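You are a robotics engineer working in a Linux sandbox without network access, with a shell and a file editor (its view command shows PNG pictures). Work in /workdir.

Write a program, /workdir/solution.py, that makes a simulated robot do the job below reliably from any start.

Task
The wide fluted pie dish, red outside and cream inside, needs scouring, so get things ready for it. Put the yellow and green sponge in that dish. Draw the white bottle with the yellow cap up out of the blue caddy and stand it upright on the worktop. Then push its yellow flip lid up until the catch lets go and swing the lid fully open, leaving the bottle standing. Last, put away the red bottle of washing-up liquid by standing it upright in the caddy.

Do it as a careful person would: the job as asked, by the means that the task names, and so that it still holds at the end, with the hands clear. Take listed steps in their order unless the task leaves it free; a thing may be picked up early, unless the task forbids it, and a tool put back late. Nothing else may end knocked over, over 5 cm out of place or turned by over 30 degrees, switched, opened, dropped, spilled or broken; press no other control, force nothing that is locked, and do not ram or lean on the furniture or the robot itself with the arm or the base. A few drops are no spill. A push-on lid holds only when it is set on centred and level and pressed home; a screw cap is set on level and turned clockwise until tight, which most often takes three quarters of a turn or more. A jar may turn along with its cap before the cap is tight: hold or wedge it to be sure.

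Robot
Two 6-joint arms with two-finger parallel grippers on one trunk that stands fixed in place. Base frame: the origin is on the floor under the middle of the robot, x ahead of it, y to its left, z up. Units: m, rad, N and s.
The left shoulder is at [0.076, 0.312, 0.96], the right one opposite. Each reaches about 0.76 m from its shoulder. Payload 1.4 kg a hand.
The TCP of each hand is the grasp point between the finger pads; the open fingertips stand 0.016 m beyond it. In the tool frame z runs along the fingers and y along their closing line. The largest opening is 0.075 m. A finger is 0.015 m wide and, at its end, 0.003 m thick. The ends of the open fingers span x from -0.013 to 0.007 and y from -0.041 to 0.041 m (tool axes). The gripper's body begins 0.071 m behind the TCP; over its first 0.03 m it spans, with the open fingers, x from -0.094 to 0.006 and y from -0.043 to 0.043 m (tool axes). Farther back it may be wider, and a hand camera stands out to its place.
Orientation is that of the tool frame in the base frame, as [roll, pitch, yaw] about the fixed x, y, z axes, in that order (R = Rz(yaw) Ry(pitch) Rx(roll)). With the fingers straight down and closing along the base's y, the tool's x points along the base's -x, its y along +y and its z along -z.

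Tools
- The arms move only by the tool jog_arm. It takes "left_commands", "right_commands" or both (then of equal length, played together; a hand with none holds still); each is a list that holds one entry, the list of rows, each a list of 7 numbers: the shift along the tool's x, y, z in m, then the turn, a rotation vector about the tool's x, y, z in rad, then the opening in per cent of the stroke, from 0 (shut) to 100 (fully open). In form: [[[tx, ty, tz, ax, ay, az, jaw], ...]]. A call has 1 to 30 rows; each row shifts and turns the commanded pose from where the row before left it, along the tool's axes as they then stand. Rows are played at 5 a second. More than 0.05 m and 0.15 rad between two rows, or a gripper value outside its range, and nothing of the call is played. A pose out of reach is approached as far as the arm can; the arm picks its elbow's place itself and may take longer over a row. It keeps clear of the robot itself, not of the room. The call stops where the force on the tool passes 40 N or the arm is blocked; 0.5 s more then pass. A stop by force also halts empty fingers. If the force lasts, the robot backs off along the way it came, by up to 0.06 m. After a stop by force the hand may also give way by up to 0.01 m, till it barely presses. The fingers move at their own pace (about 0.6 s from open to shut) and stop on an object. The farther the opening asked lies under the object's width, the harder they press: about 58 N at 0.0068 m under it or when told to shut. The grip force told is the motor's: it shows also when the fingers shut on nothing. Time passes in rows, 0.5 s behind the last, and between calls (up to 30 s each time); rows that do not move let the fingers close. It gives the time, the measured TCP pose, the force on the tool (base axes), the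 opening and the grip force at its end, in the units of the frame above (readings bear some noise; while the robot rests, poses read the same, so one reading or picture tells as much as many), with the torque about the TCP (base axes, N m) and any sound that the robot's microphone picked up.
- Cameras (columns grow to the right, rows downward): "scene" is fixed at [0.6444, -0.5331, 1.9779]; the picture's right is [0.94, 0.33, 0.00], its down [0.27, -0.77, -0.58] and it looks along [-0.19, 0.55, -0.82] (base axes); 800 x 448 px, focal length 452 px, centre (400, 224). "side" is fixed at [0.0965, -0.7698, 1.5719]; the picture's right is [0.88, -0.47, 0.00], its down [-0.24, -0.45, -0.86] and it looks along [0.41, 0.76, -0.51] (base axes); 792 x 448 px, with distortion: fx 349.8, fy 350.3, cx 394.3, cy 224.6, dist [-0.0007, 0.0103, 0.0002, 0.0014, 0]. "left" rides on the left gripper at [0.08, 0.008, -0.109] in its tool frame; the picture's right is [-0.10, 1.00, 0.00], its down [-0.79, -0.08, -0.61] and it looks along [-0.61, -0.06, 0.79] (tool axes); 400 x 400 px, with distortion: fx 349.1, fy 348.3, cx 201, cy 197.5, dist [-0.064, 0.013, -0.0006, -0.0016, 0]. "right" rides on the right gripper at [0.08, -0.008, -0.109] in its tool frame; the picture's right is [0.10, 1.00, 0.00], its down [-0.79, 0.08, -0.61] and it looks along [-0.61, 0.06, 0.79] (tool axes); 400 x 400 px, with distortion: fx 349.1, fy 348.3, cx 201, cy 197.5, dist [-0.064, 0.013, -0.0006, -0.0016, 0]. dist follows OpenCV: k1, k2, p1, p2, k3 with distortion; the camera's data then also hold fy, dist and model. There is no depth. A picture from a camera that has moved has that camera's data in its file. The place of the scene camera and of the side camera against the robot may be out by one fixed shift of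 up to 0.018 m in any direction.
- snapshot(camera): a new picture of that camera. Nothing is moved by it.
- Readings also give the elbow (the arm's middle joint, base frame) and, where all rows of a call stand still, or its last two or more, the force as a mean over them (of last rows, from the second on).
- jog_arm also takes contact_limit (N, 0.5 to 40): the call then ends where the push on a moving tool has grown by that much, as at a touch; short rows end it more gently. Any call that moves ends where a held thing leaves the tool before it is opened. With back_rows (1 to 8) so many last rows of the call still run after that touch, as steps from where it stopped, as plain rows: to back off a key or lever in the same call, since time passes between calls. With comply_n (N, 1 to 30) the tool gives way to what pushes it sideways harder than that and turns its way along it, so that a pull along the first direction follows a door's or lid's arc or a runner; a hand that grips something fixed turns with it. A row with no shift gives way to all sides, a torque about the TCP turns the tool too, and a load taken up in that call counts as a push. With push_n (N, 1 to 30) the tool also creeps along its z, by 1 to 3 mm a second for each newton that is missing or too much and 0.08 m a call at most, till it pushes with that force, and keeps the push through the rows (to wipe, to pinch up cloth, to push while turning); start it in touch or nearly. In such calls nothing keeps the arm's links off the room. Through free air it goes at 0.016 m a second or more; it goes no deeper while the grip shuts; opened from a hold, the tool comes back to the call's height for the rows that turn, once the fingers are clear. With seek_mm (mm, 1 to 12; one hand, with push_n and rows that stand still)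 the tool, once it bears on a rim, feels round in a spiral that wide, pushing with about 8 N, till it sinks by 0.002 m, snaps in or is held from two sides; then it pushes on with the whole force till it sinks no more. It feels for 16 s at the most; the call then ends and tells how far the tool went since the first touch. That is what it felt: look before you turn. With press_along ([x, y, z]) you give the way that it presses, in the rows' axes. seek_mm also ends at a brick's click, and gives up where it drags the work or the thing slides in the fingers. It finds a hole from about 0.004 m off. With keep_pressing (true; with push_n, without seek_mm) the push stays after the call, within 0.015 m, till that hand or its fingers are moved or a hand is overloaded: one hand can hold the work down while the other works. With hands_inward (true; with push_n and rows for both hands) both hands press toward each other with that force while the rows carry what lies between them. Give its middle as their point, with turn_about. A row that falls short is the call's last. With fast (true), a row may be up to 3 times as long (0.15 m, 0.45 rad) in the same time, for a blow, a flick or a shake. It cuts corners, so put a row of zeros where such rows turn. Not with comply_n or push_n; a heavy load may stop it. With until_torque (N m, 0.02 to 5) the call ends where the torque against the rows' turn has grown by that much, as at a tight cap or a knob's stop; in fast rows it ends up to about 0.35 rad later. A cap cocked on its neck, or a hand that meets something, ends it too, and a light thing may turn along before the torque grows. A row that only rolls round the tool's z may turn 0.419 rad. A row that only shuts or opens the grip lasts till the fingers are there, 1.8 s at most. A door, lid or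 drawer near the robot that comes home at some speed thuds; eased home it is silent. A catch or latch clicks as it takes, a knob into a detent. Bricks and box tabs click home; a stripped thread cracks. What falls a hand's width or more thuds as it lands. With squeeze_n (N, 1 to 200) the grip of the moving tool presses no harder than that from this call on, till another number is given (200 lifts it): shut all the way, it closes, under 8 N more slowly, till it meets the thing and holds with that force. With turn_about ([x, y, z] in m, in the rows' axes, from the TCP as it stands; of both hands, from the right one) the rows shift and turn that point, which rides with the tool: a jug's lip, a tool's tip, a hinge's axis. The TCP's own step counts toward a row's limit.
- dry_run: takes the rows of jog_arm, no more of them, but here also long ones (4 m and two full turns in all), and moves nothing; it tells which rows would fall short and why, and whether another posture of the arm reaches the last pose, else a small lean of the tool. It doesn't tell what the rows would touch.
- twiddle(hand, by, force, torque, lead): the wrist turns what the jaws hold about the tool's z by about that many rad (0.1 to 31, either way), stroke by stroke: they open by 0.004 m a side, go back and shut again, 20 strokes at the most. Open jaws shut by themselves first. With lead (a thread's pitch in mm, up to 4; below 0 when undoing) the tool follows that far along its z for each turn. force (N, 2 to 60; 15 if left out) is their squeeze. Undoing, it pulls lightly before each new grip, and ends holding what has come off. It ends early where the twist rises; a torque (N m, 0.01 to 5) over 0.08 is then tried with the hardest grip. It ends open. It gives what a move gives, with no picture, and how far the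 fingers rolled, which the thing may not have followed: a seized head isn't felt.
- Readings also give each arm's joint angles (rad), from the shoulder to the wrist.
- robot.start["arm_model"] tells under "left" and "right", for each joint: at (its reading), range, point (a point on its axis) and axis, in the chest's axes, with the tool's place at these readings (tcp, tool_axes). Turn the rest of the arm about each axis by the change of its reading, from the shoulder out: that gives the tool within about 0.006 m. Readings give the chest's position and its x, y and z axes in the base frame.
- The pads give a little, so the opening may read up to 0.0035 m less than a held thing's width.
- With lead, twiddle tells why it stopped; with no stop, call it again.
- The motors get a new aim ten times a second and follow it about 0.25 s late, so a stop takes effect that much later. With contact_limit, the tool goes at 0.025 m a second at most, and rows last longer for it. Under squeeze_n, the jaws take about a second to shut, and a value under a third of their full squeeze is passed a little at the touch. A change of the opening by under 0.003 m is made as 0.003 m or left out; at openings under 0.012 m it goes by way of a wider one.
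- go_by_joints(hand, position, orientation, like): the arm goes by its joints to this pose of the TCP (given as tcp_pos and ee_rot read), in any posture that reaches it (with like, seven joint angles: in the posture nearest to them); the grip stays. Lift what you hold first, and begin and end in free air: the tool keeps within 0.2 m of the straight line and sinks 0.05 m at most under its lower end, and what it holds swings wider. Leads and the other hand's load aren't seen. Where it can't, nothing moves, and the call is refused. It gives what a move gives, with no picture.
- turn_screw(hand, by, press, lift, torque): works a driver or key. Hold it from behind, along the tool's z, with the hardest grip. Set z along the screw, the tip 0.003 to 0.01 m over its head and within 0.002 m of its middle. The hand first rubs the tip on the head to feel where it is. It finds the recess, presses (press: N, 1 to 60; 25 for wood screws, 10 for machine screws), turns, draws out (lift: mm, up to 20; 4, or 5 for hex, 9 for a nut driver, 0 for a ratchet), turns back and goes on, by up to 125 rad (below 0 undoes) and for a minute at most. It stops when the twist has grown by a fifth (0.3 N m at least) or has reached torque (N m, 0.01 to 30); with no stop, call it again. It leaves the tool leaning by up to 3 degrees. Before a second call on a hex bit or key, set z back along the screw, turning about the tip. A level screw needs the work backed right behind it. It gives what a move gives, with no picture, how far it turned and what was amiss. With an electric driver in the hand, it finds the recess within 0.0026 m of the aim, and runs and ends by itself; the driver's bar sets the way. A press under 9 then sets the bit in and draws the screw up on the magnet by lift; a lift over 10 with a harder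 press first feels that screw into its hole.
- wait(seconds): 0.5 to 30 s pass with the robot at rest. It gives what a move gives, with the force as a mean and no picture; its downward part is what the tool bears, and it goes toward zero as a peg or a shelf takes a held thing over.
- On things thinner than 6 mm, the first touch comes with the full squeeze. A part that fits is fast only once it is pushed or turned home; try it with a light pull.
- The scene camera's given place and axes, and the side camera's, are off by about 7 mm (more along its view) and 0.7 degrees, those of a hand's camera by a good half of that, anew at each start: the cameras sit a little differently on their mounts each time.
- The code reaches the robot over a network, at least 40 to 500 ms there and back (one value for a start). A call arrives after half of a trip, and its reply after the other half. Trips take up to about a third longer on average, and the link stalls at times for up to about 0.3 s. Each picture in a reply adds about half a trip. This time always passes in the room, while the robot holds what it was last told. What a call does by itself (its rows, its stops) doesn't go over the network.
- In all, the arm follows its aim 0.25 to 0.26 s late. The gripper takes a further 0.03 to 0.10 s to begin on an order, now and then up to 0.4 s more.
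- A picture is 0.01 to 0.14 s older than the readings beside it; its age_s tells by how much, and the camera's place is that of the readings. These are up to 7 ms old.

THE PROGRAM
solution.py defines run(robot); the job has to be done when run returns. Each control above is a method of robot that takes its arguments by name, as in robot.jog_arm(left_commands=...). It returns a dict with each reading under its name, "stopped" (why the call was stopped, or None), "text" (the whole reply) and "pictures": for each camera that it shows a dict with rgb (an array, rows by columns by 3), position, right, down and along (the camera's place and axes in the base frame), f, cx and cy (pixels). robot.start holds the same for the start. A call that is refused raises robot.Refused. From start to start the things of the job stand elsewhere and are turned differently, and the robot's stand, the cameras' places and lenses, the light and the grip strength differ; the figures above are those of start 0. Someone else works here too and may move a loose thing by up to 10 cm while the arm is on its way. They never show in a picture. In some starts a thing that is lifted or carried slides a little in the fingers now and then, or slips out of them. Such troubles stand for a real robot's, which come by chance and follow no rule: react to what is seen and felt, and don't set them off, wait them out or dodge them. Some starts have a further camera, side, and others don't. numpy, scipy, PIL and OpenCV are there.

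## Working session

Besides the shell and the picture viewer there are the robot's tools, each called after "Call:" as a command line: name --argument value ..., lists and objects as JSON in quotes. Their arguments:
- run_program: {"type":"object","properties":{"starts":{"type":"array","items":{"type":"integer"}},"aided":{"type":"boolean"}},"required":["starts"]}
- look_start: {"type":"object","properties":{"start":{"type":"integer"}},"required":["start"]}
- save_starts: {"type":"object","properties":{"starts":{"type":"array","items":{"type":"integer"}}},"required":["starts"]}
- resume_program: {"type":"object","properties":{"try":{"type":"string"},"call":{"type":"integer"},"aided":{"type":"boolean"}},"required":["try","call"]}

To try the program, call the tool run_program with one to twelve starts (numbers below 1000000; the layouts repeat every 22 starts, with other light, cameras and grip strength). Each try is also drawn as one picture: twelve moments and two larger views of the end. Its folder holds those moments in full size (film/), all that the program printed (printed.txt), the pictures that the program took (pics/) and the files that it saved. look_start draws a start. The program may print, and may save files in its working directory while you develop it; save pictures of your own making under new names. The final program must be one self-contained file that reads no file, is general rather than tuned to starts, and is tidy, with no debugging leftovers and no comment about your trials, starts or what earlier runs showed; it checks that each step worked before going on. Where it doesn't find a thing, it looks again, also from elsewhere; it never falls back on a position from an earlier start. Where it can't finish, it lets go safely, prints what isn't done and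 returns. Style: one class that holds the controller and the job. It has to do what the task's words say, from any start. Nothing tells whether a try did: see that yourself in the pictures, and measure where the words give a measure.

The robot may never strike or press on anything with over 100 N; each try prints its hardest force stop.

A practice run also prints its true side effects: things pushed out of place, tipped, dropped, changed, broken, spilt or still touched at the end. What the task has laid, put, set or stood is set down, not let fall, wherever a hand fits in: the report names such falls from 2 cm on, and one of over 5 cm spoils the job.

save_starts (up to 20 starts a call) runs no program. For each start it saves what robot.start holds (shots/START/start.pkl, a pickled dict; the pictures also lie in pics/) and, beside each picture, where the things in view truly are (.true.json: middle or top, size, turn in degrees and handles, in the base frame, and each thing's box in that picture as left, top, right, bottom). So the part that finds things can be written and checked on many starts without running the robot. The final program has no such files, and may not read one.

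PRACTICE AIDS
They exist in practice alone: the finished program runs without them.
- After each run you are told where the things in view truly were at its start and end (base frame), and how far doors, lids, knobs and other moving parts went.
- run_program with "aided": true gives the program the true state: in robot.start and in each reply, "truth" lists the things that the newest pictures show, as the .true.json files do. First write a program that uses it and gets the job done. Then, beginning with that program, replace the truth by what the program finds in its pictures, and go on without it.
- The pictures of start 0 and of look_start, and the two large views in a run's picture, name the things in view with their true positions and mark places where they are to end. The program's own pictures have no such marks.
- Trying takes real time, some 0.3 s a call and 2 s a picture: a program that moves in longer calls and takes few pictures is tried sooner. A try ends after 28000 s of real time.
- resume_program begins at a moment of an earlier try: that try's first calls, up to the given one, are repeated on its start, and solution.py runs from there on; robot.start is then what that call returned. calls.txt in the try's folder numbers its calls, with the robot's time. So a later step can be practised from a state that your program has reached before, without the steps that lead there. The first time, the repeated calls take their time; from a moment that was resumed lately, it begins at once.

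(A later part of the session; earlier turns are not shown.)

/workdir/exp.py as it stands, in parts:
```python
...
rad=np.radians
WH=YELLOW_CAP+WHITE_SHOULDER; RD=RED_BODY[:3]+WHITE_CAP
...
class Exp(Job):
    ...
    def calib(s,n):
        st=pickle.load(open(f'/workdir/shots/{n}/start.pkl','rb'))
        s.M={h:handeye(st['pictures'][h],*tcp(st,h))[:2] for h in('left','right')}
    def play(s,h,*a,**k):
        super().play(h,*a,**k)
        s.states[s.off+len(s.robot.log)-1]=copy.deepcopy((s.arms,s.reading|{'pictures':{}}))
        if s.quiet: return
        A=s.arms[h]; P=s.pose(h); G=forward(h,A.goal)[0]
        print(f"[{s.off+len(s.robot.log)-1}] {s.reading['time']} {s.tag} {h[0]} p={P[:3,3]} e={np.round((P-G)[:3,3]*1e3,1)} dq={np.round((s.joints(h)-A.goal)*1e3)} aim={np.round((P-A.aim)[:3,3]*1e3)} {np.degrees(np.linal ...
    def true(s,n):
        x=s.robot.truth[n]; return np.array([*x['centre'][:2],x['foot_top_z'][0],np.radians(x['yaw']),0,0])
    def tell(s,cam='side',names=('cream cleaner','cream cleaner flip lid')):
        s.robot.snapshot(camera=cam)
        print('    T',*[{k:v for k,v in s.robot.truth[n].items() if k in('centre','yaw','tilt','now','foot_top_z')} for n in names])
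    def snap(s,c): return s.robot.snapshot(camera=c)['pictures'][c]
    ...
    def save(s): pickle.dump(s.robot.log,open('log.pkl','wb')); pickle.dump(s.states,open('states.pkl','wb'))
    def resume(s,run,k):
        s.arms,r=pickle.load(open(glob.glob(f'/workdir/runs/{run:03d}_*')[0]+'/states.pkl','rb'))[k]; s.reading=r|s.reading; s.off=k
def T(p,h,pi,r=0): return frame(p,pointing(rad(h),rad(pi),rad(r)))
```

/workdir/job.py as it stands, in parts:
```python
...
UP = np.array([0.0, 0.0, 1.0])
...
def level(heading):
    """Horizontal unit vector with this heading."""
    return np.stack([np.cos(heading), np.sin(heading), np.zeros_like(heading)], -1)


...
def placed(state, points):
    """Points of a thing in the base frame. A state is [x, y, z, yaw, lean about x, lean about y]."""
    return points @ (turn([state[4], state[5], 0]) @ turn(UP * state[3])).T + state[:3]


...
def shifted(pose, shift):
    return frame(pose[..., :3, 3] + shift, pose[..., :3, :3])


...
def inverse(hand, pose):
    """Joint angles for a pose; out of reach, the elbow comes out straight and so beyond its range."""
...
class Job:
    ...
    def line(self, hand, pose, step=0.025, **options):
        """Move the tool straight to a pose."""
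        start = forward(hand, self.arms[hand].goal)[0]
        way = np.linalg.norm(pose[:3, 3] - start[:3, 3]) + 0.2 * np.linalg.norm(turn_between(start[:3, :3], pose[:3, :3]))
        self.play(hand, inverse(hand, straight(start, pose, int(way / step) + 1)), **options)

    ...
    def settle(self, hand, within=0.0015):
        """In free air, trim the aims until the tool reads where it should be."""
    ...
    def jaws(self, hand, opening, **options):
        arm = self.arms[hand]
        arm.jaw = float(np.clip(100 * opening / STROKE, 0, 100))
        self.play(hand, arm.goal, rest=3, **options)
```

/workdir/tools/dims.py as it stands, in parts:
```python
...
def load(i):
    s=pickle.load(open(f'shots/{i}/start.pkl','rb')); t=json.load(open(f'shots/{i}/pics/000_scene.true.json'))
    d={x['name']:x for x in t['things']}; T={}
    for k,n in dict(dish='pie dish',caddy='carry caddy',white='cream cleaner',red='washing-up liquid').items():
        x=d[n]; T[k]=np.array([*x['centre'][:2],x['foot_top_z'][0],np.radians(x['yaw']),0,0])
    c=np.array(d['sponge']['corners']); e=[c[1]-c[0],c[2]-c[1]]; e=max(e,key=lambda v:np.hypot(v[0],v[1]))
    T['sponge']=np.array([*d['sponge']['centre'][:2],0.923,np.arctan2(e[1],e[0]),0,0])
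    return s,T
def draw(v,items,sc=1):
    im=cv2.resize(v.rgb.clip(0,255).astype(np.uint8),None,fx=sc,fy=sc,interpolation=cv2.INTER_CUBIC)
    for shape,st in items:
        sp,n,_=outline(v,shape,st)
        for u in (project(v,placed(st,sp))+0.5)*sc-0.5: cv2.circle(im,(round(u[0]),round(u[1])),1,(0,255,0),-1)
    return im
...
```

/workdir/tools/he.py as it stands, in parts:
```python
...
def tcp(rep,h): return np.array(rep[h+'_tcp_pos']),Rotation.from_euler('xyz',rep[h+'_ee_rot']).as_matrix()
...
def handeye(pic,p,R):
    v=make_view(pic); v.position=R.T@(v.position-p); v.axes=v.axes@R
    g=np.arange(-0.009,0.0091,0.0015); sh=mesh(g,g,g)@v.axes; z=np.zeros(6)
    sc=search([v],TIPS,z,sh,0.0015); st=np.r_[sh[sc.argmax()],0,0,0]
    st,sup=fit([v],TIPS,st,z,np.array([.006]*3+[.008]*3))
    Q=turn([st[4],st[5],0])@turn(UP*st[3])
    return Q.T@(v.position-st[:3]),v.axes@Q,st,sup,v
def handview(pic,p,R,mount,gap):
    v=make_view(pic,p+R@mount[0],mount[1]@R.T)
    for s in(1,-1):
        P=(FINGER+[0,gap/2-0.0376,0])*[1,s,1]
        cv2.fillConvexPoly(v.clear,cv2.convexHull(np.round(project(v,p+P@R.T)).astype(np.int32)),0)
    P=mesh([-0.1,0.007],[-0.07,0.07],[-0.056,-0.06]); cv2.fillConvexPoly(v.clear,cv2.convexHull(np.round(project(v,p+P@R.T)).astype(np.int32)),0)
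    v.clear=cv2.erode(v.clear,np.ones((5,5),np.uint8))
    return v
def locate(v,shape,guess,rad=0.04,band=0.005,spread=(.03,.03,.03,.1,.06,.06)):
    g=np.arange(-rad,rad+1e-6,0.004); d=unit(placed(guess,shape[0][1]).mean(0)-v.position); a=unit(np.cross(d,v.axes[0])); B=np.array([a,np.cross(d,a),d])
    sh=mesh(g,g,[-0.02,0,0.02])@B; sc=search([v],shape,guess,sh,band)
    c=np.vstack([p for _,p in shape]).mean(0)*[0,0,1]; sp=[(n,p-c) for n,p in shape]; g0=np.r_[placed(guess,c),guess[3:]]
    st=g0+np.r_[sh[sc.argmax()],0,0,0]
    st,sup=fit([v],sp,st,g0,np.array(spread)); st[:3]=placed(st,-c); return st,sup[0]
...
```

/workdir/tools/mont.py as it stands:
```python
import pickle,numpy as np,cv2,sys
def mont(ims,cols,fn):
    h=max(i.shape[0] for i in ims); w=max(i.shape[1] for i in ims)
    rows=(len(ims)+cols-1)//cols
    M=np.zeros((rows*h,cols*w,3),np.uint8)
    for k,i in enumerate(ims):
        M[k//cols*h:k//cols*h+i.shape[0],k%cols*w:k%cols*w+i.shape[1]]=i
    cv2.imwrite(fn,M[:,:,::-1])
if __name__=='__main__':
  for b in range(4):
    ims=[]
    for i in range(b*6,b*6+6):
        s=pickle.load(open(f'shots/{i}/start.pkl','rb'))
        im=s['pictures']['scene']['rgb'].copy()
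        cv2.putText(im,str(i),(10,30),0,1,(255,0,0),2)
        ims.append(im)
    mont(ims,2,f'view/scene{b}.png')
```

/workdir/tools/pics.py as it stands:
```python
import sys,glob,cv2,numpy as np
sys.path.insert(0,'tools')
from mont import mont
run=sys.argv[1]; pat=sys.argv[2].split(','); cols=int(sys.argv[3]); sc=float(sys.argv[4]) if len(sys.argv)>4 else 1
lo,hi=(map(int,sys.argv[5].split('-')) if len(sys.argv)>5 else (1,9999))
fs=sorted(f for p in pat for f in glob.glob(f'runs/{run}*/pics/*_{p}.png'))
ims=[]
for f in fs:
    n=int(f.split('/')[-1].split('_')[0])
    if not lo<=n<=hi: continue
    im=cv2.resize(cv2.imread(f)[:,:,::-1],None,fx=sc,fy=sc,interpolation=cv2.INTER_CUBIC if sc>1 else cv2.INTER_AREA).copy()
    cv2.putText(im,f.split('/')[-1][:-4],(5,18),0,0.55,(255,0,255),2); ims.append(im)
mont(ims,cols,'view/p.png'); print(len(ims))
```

```bash
cd /workdir; head -22 runs/010*/printed.txt | cut -c1-200; python3 tools/pics.py 010 left,right 4
```

```text
[5] 14.2  l p=[0.5056 0.2508 1.1234] e=[-0.6  0.1 -1.6] dq=[ 0. -2.  6. -0.  2.  1.] aim=[-4.  1. -2.] 1.0 F=[-3.4, -0.3, -1.4] felt=-0.0 gap=0.075
   see left [0.5485 0.2017 1.1107] [-87.4  -1.8   2.2] 0.58
[7] 16.5  l p=[0.5491 0.2055 1.1169] e=[0.9 3.1 8.1] dq=[  5.  -9. -12.   3.   6.  -1.] aim=[-3.  4.  8.] 1.0 F=[-7.5, 1.0, -0.8] felt=0.1 gap=0.075
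   see left [0.5532 0.1975 1.1132] [-86.   -3.7   3.5] 0.64
[9] 17.9  l p=[0.5535 0.1983 1.1172] e=[0.5 0.1 6. ] dq=[-1. -6. -7. -3.  5. -2.] aim=[-2.  1.  8.] 1.4 F=[-3.5, -0.3, -1.0] felt=-0.3 gap=0.075
[10] 20.0  l p=[0.5542 0.1975 1.1171] e=[ 1.2 -0.7  5.9] dq=[ -3.  -3. -12.   2.   8.  -3.] aim=[-1.  1.  8.] 1.3 F=[-4.4, 0.4, 0.4] felt=0.0 gap=0.0418
[11] 22.5 lift l p=[0.5514 0.1972 1.1385] e=[-1.6 -1.  -2.7] dq=[-4. -4.  3. 19. 11.  3.] aim=[  1.   3. -54.] 10.7 F=[-3.2, -0.2, -9.6] felt=7.4 gap=0.0418
[12] 26.4 lift l p=[0.5419 0.1983 1.2581] e=[-1.1  0.1 -3.1] dq=[ 1. -2.  6. 11. -3.  1.] aim=[  7.  -0. -45.] 9.8 F=[-5.5, -1.2, -11.1] felt=7.0 gap=0.0418
    T {'centre': [0.532, 0.192, 1.169], 'yaw': -91.0, 'tilt': 5, 'foot_top_z': [1.063, 1.276]} {'centre': [0.529, 0.201, 1.277], 'now': 0.4}
[14] 32.7 carry l p=[ 0.4276 -0.0317  1.2405] e=[ -2.4  -1.7 -10.7] dq=[-6.  2. 11. 24.  2. -3.] aim=[  3.  -7. -73.] 13.9 F=[-2.1, 4.0, -9.9] felt=7.5 gap=0.0418
[15] 36.6 carry l p=[ 0.4283 -0.0483  1.126 ] e=[ -1.7   1.7 -10.2] dq=[-1. -2. 26. -1. -4.  7.] aim=[ -3.   4. -54.] 11.3 F=[0.3, -0.5, -4.0] felt=6.4 gap=0.0418
    T {'centre': [0.411, -0.057, 1.035], 'yaw': -46.0, 'tilt': 3, 'foot_top_z': [0.931, 1.139]} {'centre': [0.414, -0.053, 1.143], 'now': 0.6}
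[17] 38.0 down l p=[ 0.4282 -0.0482  1.1201] e=[ -1.8   1.8 -10.1] dq=[-1. -2. 24.  2. -4.  7.] aim=[ -4.   4. -54.] 11.4 F=[0.2, -0.3, -4.1] felt=6.5 gap=0.0418
[18] 39.1 down l p=[ 0.4281 -0.0483  1.1175] e=[-1.9  1.7 -6.7] dq=[-2. -2. 16.  6.  1.  5.] aim=[ -4.   4. -50.] 11.0 F=[0.7, -2.1, -4.3] felt=6.7 gap=0.0418
[19] 40.2 down l p=[ 0.4287 -0.0495  1.1175] e=[-1.3  0.5 -0.7] dq=[-3. -2.  2.  5.  4.  7.] aim=[ -3.   3. -44.] 10.3 F=[1.6, 0.8, -3.2] felt=6.5 gap=0.0418
[20] 41.3 down l p=[ 0.4301 -0.0488  1.1175] e=[0.1 1.2 5.3] dq=[ -2.  -5.   1. -17.  11.  11.] aim=[ -2.   4. -38.] 9.0 F=[0.4, -1.5, -3.9] felt=5.3 gap=0.0418
[21] 42.4 down l p=[ 0.4307 -0.0491  1.1175] e=[ 0.7  0.9 11.3] dq=[ -3.  -6.  -6. -28.  19.  16.] aim=[ -2.   4. -32.] 8.0 F=[1.2, -2.3, -1.9] felt=4.6 gap=0.0418
[22] 43.5 down l p=[ 0.4312 -0.0486  1.1175] e=[ 1.2  1.4 17.3] dq=[ -4. -11.  -7. -46.  26.  20.] aim=[ -1.   5. -26.] 6.9 F=[1.1, -1.1, -0.2] felt=3.6 gap=0.0418
[23] 44.5 down l p=[ 0.4317 -0.0489  1.1177] e=[ 1.7  1.1 23.5] dq=[ -5. -14. -14. -57.  32.  22.] aim=[ -1.   5. -20.] 5.9 F=[1.9, -1.8, 1.1] felt=2.9 gap=0.0418
    T {'centre': [0.414, -0.058, 1.027], 'yaw': -45.0, 'tilt': 5, 'foot_top_z': [0.922, 1.132]} {'centre': [0.417, -0.05, 1.135], 'now': 1.4}
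[25] 46.5 down l p=[ 0.4302 -0.0493  1.117 ] e=[0.2 0.7 9.8] dq=[ -4.  -6.  -3. -28.  19.  17.] aim=[ 2.  1. -0.] 1.2 F=[-1.0, 3.4, -2.7] felt=-1.5 gap=0.0418
    T {'centre': [0.413, -0.058, 1.027], 'yaw': -46.0, 'tilt': 4, 'foot_top_z': [0.922, 1.132]} {'centre': [0.416, -0.051, 1.135], 'now': 0.6}
6
```

View /workdir/view/p.png

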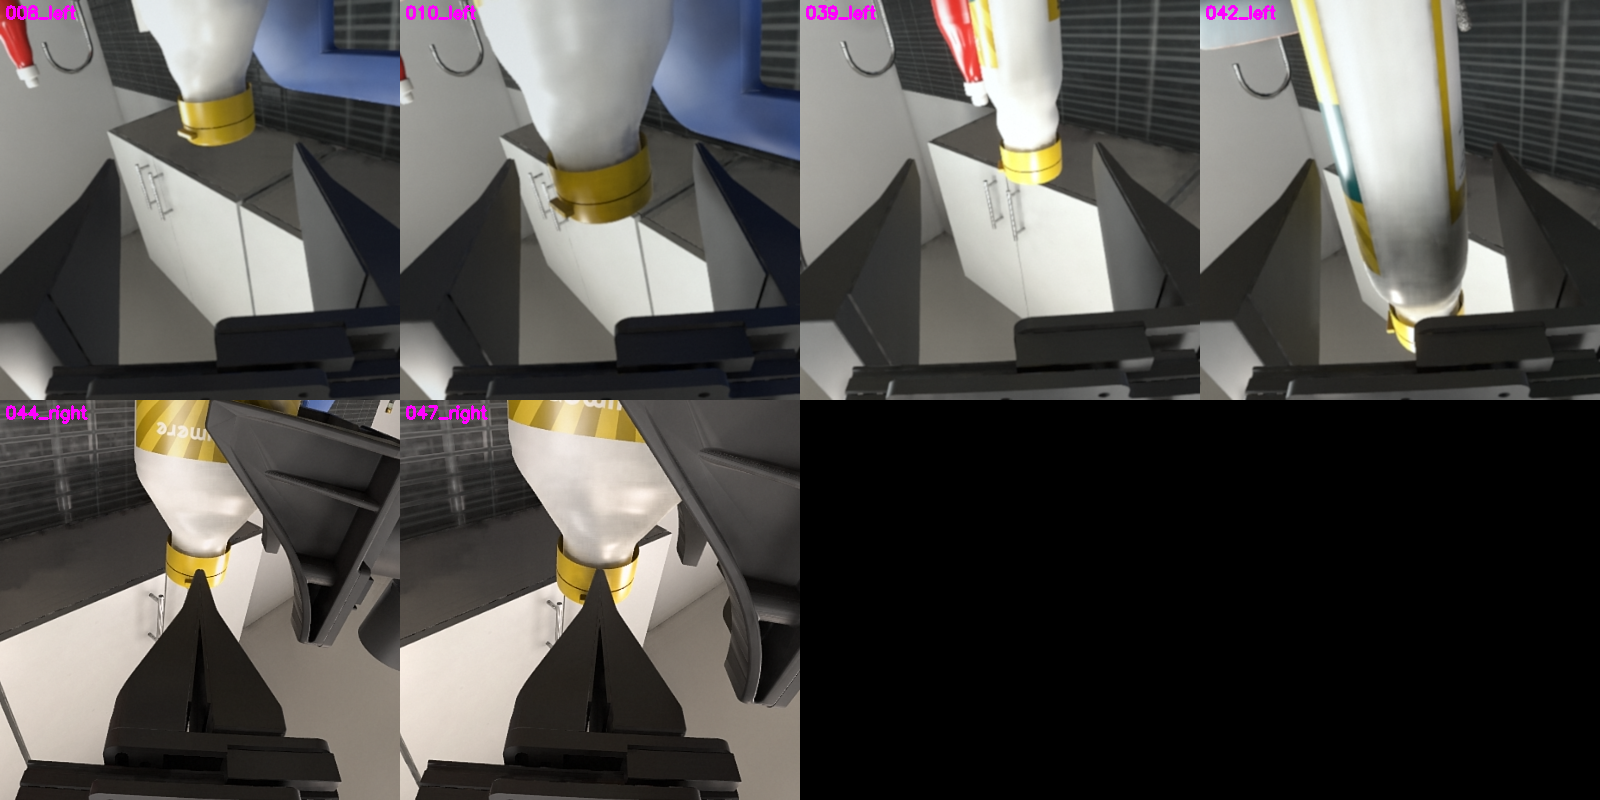

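```bash
cd /workdir; cat > tools/t7.py <<'E'
import sys; sys.path[:0]=['/workdir','/workdir/tools']
from exp import *; from dims import draw,mont,load
L=pickle.load(open('runs/010_start7/log.pkl','rb')); s,Tr=load(7); ims=[]
M={}
for h in('left','right'):
    r=handeye(s['pictures'][h],*tcp(s,h)); M[h]=r[:2]; print(h,r[0],r[2],r[3],s['pictures'][h]['f']); ims.append(draw(r[4],[(__import__('he').TIPS,r[2])],2)[200:700,:])
for k,rep in enumerate(L):
    if 'left_tcp_pos' in rep: last=rep
    for h,p in rep['pictures'].items():
        if h in('left','right') and k in(8,31,35,37):
            v=handview(p,*tcp(last,h),M[h],last[h+'_finger_gap']); g=Tr['white'] if k<20 else np.array([0.41,-0.066,0.923,rad(-46),0,0])
            st,sup=locate(v,WH,g); print(k,h,np.round((placed(st,UP*0.2)-placed(g,UP*0.2))*1e3,1),np.round(np.degrees(st[3:]-g[3:]),1),sup)
            v.rgb[...,0]+=40*(1-v.clear); ims.append(draw(v,[(WH,st)],2)[:500])
mont(ims,2,'view/p.png')
E
python3 tools/t7.py
```

```text
left [ 0.0779  0.0064 -0.1084] [ 0.0035  0.0025 -0.001   0.0001 -0.0009  0.0017] [0.6899] 349.1
right [ 0.0894 -0.0075 -0.1126] [-0.0092 -0.0005  0.0029  0.0007 -0.0009  0.0019] [0.6822] 349.1
8 left [ 12.4  -3.7 -13.9] [-1.1 -3.3  5.5] 0.6027397260273972
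31 left [ 12.7   7.1 -22.3] [ 2.2 -2.2  0.7] 0.62
35 right [30.2 23.3 16.9] [0.8 3.1 2.2] 0.4787234042553192
37 right [17.6 14.7  4. ] [ 0.1  0.9 -1.8] 0.23655913978494625
```

View /workdir/view/p.png

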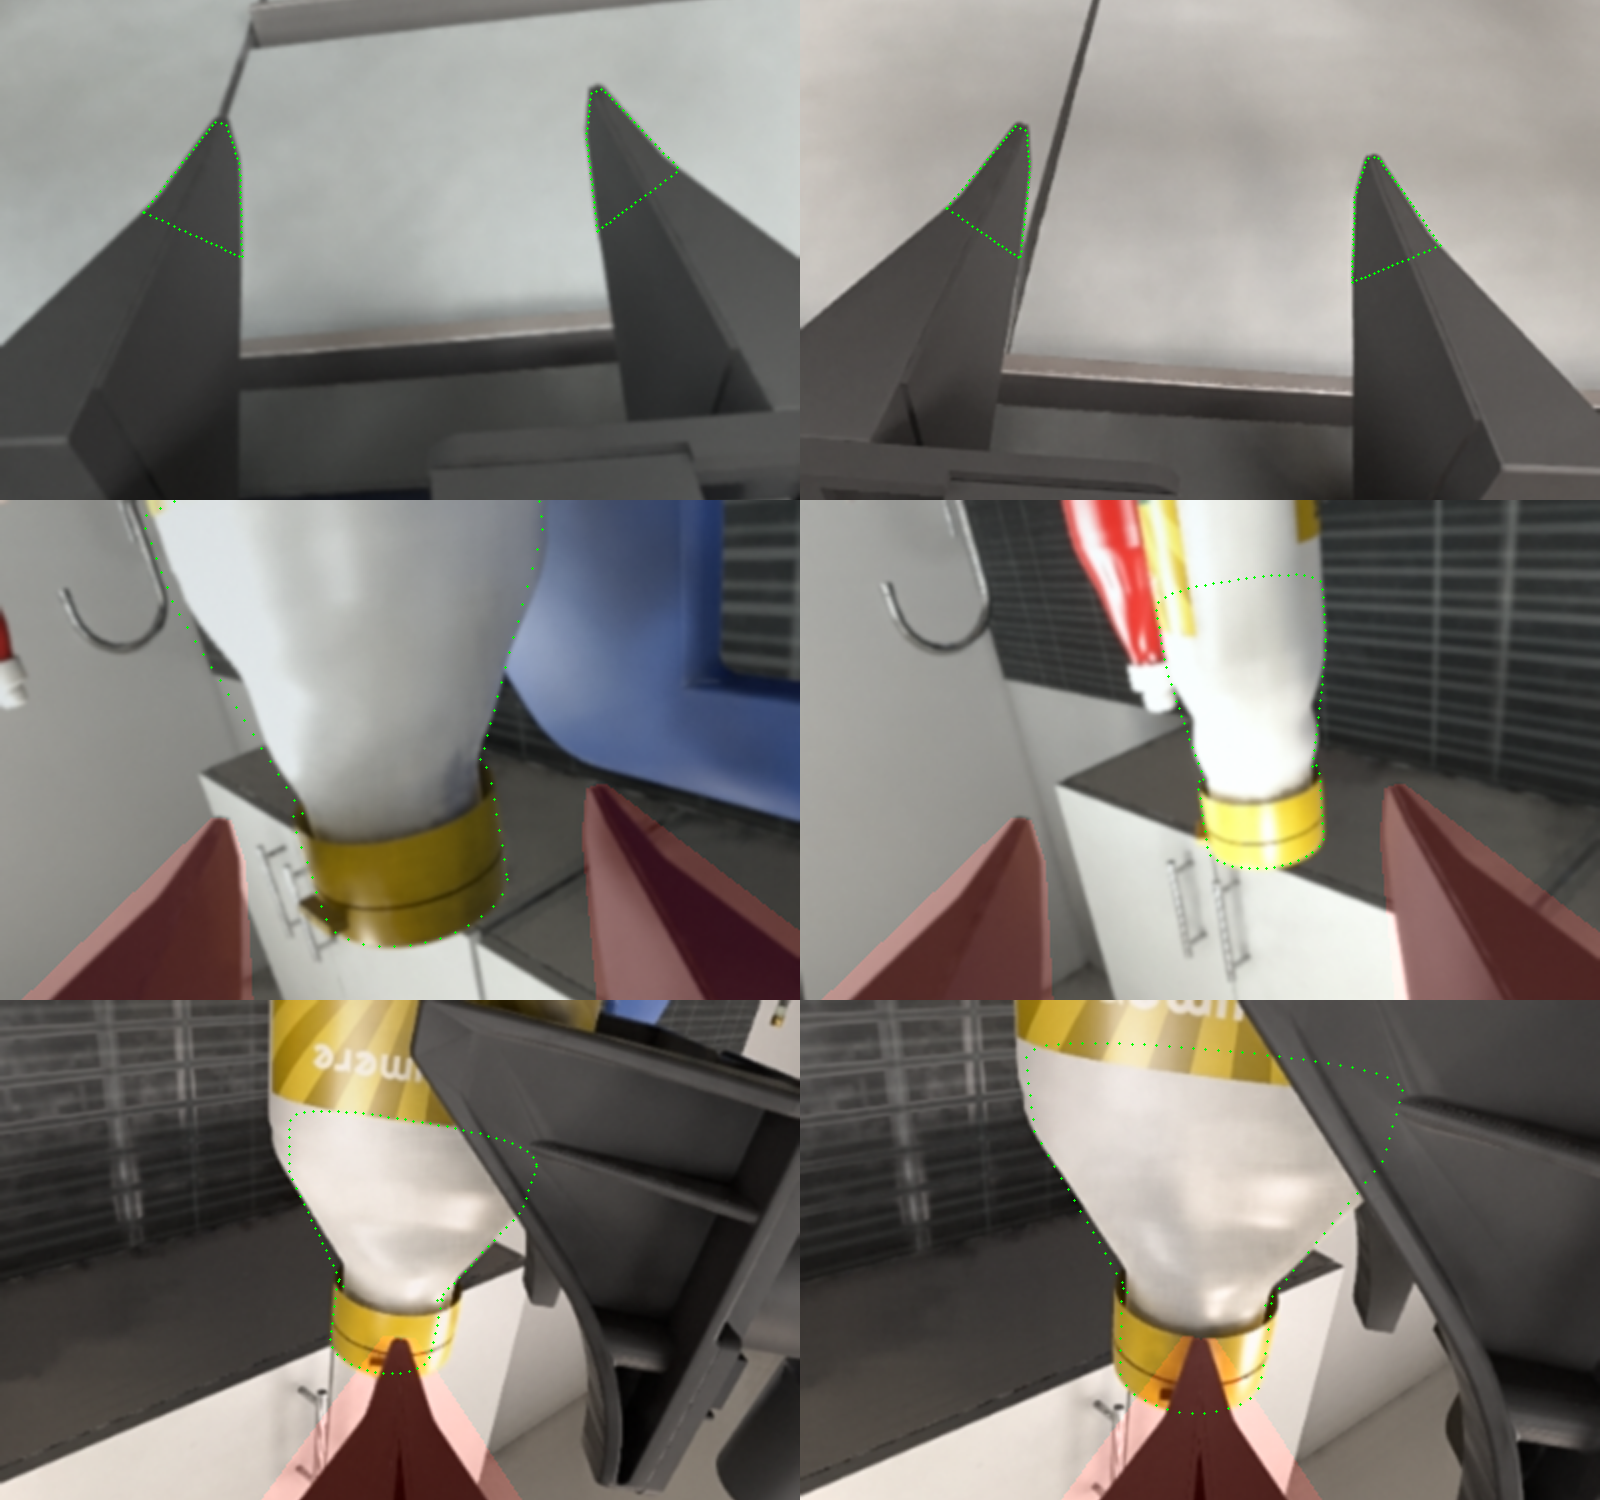

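```bash
cd /workdir; cat > solution.py <<'E'
import sys; sys.path.insert(0,'/workdir')
from exp import *
def run(robot):
    d=Exp(robot); d.calib(7); L='left'; R='right'; d.resume(10,34); a=d.arms[R]; a.spot=np.array([-0.007,0,0.016])
    f=level(rad(44))
    try:
        P=T([0.3865,-0.091,1.1185],44,0)
        d.line(R,shifted(P,-0.01*f)); d.settle(R); d.line(R,P); d.snap(R); d.tell()
        P=shifted(P,[0,0,0.004])
        for F in(1,2,3,4.5):
            d.tag=f'F{F}'; d.line(R,P,step=0.001,force=-F*UP-0.7*f); d.tell()
            if d.robot.truth['cream cleaner flip lid']['now']>15: break
            if d.robot.truth['cream cleaner']['tilt']>4: break
        d.snap(R)
        if d.robot.truth['cream cleaner flip lid']['now']<15:
            d.line(R,shifted(P,-0.012*f-0.004*UP),step=0.004,force=0*UP); d.jaws(L,0); d.tell(); d.snap(R)
            for F in(0,2,4,6,8,10):
                d.tag=f'H{F}'; d.play(R,[inverse(R,P)]*3,force=-F*UP-(2+0.3*F)*f); d.tell()
                if d.robot.truth['cream cleaner flip lid']['now']>15: break
        d.snap(R); d.snap('scene')
    finally:
        d.save()
E
```

```text
(no output)
```

Call:
resume_program --try "010_start7" --call 34 --aided true

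```text
start 7: the program ran to its end; ended at 85 s after 32 calls; force stops 0; side effects: cream cleaner is still touched; picture: runs/011_start7/film.png
truly, at the start (base frame, m): sponge middle [0.408, 0.067, 0.939]; pie dish middle [0.705, -0.071, 0.945], turned 6.0 degrees; cream cleaner middle [0.541, 0.201, 1.03], turned -90.0 degrees; main worktop top [0.74, -0.06, 0.923], turned -90.0 degrees; cream cleaner flip lid middle [0.541, 0.201, 1.137], turned to -0.0 degrees (shut 0.0, open 150.0); washing-up liquid middle [0.512, -0.247, 1.035], turned 93.0 degrees; carry caddy middle [0.6, 0.291, 1.028], turned -90.0 degrees; grey-blue bowl middle [0.55, -0.499, 0.965], turned -90.0 degrees; cutlery drawer middle [0.575, 0.499, 0.718], slid to 0.0 (shut 0.0, open 0.42)
truly, at the end (base frame, m): sponge middle [0.408, 0.067, 0.939]; pie dish middle [0.705, -0.071, 0.945], turned 6.0 degrees; cream cleaner middle [0.41, -0.066, 1.026], turned -46.0 degrees; main worktop top [0.74, -0.06, 0.923], turned -90.0 degrees; cream cleaner flip lid middle [0.41, -0.066, 1.133], turned to -0.0 degrees (shut 0.0, open 150.0); washing-up liquid middle [0.512, -0.247, 1.035], turned 93.0 degrees; carry caddy middle [0.6, 0.291, 1.028], turned -90.0 degrees
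truly, parts that move: cream cleaner flip lid turns from 0 (shut) to 150 (open) degrees: -0 at the start, -0 to 1.4 on the way, -0 at the end; cutlery drawer slides from 0 (shut) to 420 (open) mm: 0 at the start, 0 to 0 on the way, 0 at the end; front lid clip turns from 0 (shut) to 90 (open) degrees: 0 at the start, 0 to 0 on the way, 0 at the end
-6.  -1.] aim=[ 1.  1. -8.] 1.5 F=[-0.3, -1.0, -1.9] felt=0.5 gap=0.0
    T {'centre': [0.41, -0.066, 1.026], 'yaw': -46.0, 'tilt': 0, 'foot_top_z': [0.923, 1.128]} {'centre': [0.409, -0.066, 1.133], 'now': -0.0}
[49] 71.6 F4.5 r p=[ 0.3727 -0.0993  1.1257] e=[-5.2  0.   7.2] dq=[ 10. -27.   4.   2. -10.  -3.] aim=[0. 2. 4.] 0.5 F=[2.0, 2.8, 1.6] felt=0.0 gap=0.0
[50] 73.3 F4.5 l p=[ 0.417  -0.0571  1.0259] e=[ 0.7 -1.  -1. ] dq=[-1.  6. -3. -3.  2.  2.] aim=[-3.  1. -2.] 0.4 F=[-3.2, 2.1, 0.1] felt=-0.1 gap=0.0458
    T {'centre': [0.409, -0.066, 1.026], 'yaw': -46.0, 'tilt': 0, 'foot_top_z': [0.923, 1.129]} {'centre': [0.409, -0.066, 1.133], 'now': -0.0}
[53] 75.3 H0 r p=[ 0.384  -0.0896  1.128 ] e=[-2.5  1.4  5.5] dq=[ 12. -12.   3. -10. -14.  -2.] aim=[-2. -2. -5.] 0.7 F=[-2.1, -2.9, -1.4] felt=-0.2 gap=0.0
    T {'centre': [0.409, -0.066, 1.026], 'yaw': -46.0, 'tilt': 0, 'foot_top_z': [0.923, 1.129]} {'centre': [0.409, -0.066, 1.133], 'now': 0.0}
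[55] 77.1 H2 r p=[ 0.385  -0.0893  1.1345] e=[-1.5  1.7 12. ] dq=[ 10. -12.  -4. -26. -11.  -2.] aim=[ -2.  -2. -20.] 3.6 F=[0.0, -2.3, -0.6] felt=1.3 gap=0.0
    T {'centre': [0.41, -0.066, 1.026], 'yaw': -46.0, 'tilt': 0, 'foot_top_z': [0.923, 1.129]} {'centre': [0.41, -0.066, 1.133], 'now': 0.1}
[57] 78.9 H4 r p=[ 0.3865 -0.0872  1.1656] e=[ 0.   3.8 43.1] dq=[  15.  -14.  -25. -111.  -15.    0.] aim=[  1.   1. -10.] 1.6 F=[0.6, -0.3, -2.3] felt=-0.1 gap=0.0
    T {'centre': [0.41, -0.066, 1.026], 'yaw': -46.0, 'tilt': 0, 'foot_top_z': [0.923, 1.128]} {'centre': [0.41, -0.066, 1.133], 'now': -0.0}
[59] 80.6 H6 r p=[ 0.3853 -0.0877  1.1866] e=[-1.2  3.3 64.1] dq=[  14.  -21.  -37. -165.  -12.   -0.] aim=[  1.   1. -10.] 1.5 F=[-0.5, -0.9, -1.3] felt=-0.2 gap=0.0
    T {'centre': [0.41, -0.066, 1.026], 'yaw': -46.0, 'tilt': 0, 'foot_top_z': [0.923, 1.128]} {'centre': [0.41, -0.066, 1.133], 'now': -0.0}
[61] 82.4 H8 r p=[ 0.3833 -0.0889  1.2078] e=[-3.2  2.1 85.3] dq=[  13.  -27.  -51. -217.  -11.    0.] aim=[  3.   1. -10.] 1.5 F=[-0.2, 0.6, -2.7] felt=-0.2 gap=0.0
    T {'centre': [0.41, -0.066, 1.026], 'yaw': -46.0, 'tilt': 0, 'foot_top_z': [0.923, 1.128]} {'centre': [0.41, -0.066, 1.133], 'now': -0.0}
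[63] 84.2 H10 r p=[ 0.3787 -0.0908  1.2301] e=[ -7.8   0.2 107.6] dq=[  15.  -39.  -64. -267.  -15.   -1.] aim=[ 2.  1. -9.] 1.4 F=[0.5, -0.9, -1.9] felt=-0.2 gap=0.0
    T {'centre': [0.41, -0.066, 1.026], 'yaw': -46.0, 'tilt': 0, 'foot_top_z': [0.923, 1.128]} {'centre': [0.41, -0.066, 1.133], 'now': -0.0}
```

```bash
cd /workdir; head -12 runs/011*/printed.txt | cut -c1-200; python3 tools/pics.py 011 left,right 4
```

```text
[35] 60.5  r p=[ 0.3814 -0.0985  1.1144] e=[ 2.1 -0.6 -4.1] dq=[-7. 12. -2.  4.  7.  2.] aim=[ 0. -2. -4.] 0.4 F=[-1.9, -3.0, -2.1] felt=0.2 gap=0.0
[36] 61.6  r p=[ 0.3801 -0.0971  1.1191] e=[0.8 0.8 0.6] dq=[ 0.  5. -4. -2.  2.  2.] aim=[ 2. -1. -6.] 0.9 F=[1.8, 0.7, -1.2] felt=-0.1 gap=0.0
[37] 62.7  r p=[ 0.3846 -0.0913  1.1211] e=[-1.9 -0.3  2.6] dq=[-1. -9.  2. -1.  6. -2.] aim=[-1. -2. -7.] 1.2 F=[-2.0, -1.4, -1.3] felt=-0.0 gap=0.0
    T {'centre': [0.41, -0.066, 1.026], 'yaw': -46.0, 'tilt': 0, 'foot_top_z': [0.923, 1.128]} {'centre': [0.409, -0.066, 1.133], 'now': -0.0}
[40] 65.2 F1 r p=[ 0.3838 -0.0903  1.1377] e=[-2.7  0.7 15.2] dq=[  5. -19.  -4. -27.  -1.  -2.] aim=[ 1. -0. -9.] 1.2 F=[0.1, -0.2, -1.9] felt=-0.0 gap=0.0
    T {'centre': [0.41, -0.066, 1.026], 'yaw': -46.0, 'tilt': 0, 'foot_top_z': [0.923, 1.128]} {'centre': [0.409, -0.066, 1.133], 'now': -0.0}
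[42] 66.6 F2 r p=[ 0.3837 -0.0909  1.1475] e=[-2.8  0.1 25. ] dq=[  5. -26. -13. -39.  -4.  -0.] aim=[  1.  -1. -10.] 1.6 F=[-0.3, -0.2, -0.5] felt=0.4 gap=0.0
    T {'centre': [0.41, -0.066, 1.026], 'yaw': -46.0, 'tilt': 0, 'foot_top_z': [0.923, 1.128]} {'centre': [0.409, -0.066, 1.133], 'now': -0.0}
[44] 68.0 F3 r p=[ 0.3832 -0.0898  1.1576] e=[-3.3  1.2 35.1] dq=[  7. -29. -18. -67.  -2.  -0.] aim=[  1.   1. -10.] 1.6 F=[1.0, -1.2, -2.2] felt=0.3 gap=0.0
    T {'centre': [0.41, -0.066, 1.026], 'yaw': -46.0, 'tilt': 0, 'foot_top_z': [0.923, 1.128]} {'centre': [0.409, -0.066, 1.133], 'now': -0.0}
[46] 69.3 F4.5 r p=[ 0.3827 -0.0899  1.1752] e=[-3.8  1.1 52.7] dq=[ 10. -36. -34. -99.  -6.  -1.] aim=[ 1.  1. -8.] 1.5 F=[-0.3, -1.0, -1.9] felt=0.5 gap=0.0
    T {'centre': [0.41, -0.066, 1.026], 'yaw': -46.0, 'tilt': 0, 'foot_top_z': [0.923, 1.128]} {'centre': [0.409, -0.066, 1.133], 'now': -0.0}
4
```

View /workdir/view/p.png

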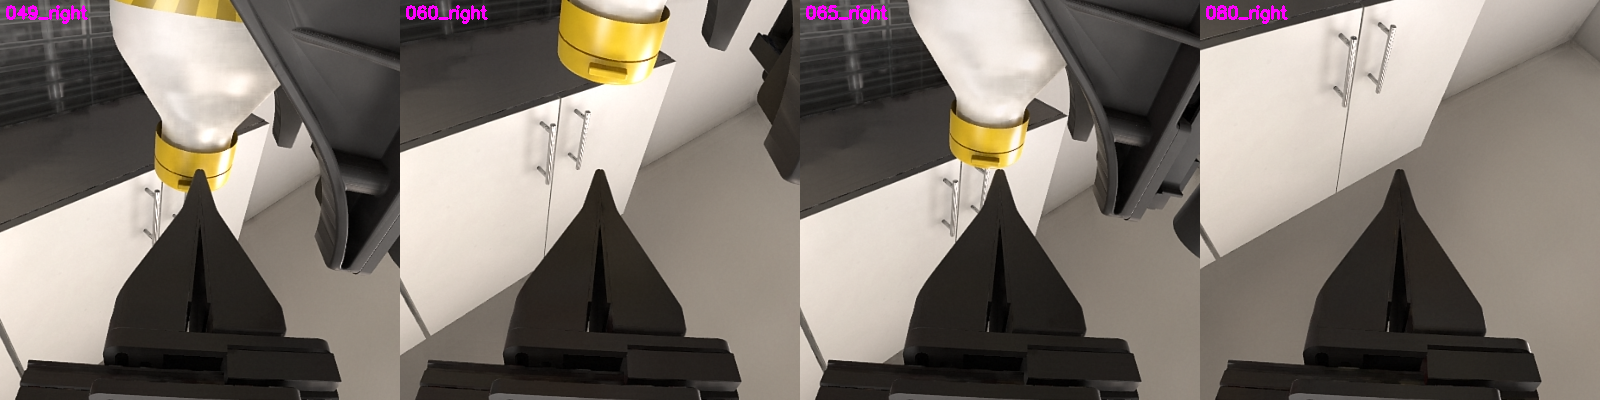

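```bash
cd /workdir; python3 - <<'E'
import json
S=set()
for i in range(22):
    t=json.load(open(f'shots/{i}/pics/000_scene.true.json')); d={x['name']:x for x in t['things']}
    S.add(str([(n,d[n].get('size')) for n in('cream cleaner','cream cleaner flip lid','washing-up liquid','carry caddy','sponge') if n in d][:4]))
print(*list(S)[:4],sep='\n'); print(d['cream cleaner flip lid']); print(d['cream cleaner'])
E
python3 - <<'E'
import cv2,numpy as np,glob
f=['runs/011_start7/pics/060_right.png','runs/011_start7/pics/065_right.png','runs/010_start7/pics/010_left.png','runs/006_start5/pics/046_left.png']
b=[(140,0),(120,70),(140,120),(140,140)]
ims=[cv2.resize(cv2.imread(p)[y:y+130,x:x+140],None,fx=4,fy=4,interpolation=cv2.INTER_CUBIC) for p,(x,y) in zip(f,b)]
cv2.imwrite('view/p.png',np.vstack([np.hstack(ims[:2]),np.hstack(ims[2:])]))
E
```

```text
[('cream cleaner', [0.08, 0.046, 0.205]), ('cream cleaner flip lid', None), ('washing-up liquid', [0.078, 0.05, 0.225]), ('carry caddy', [0.36, 0.26, 0.21])]
{'name': 'cream cleaner flip lid', 'centre': [0.541, 0.094, 1.137], 'handles': [[0.519, 0.094, 1.134]], 'moves': 'turns', 'axis': [0.0, 1.0, 0.0], 'pivot': [0.561, 0.094, 1.134], 'now': -0.0, 'shut_open': [0.0, 150.0], 'box': [431, 162, 446, 173]}
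{'name': 'cream cleaner', 'centre': [0.541, 0.094, 1.03], 'size': [0.08, 0.046, 0.205], 'yaw': -90.0, 'tilt': 0, 'foot_top_z': [0.927, 1.132], 'box': [428, 170, 446, 211]}
```

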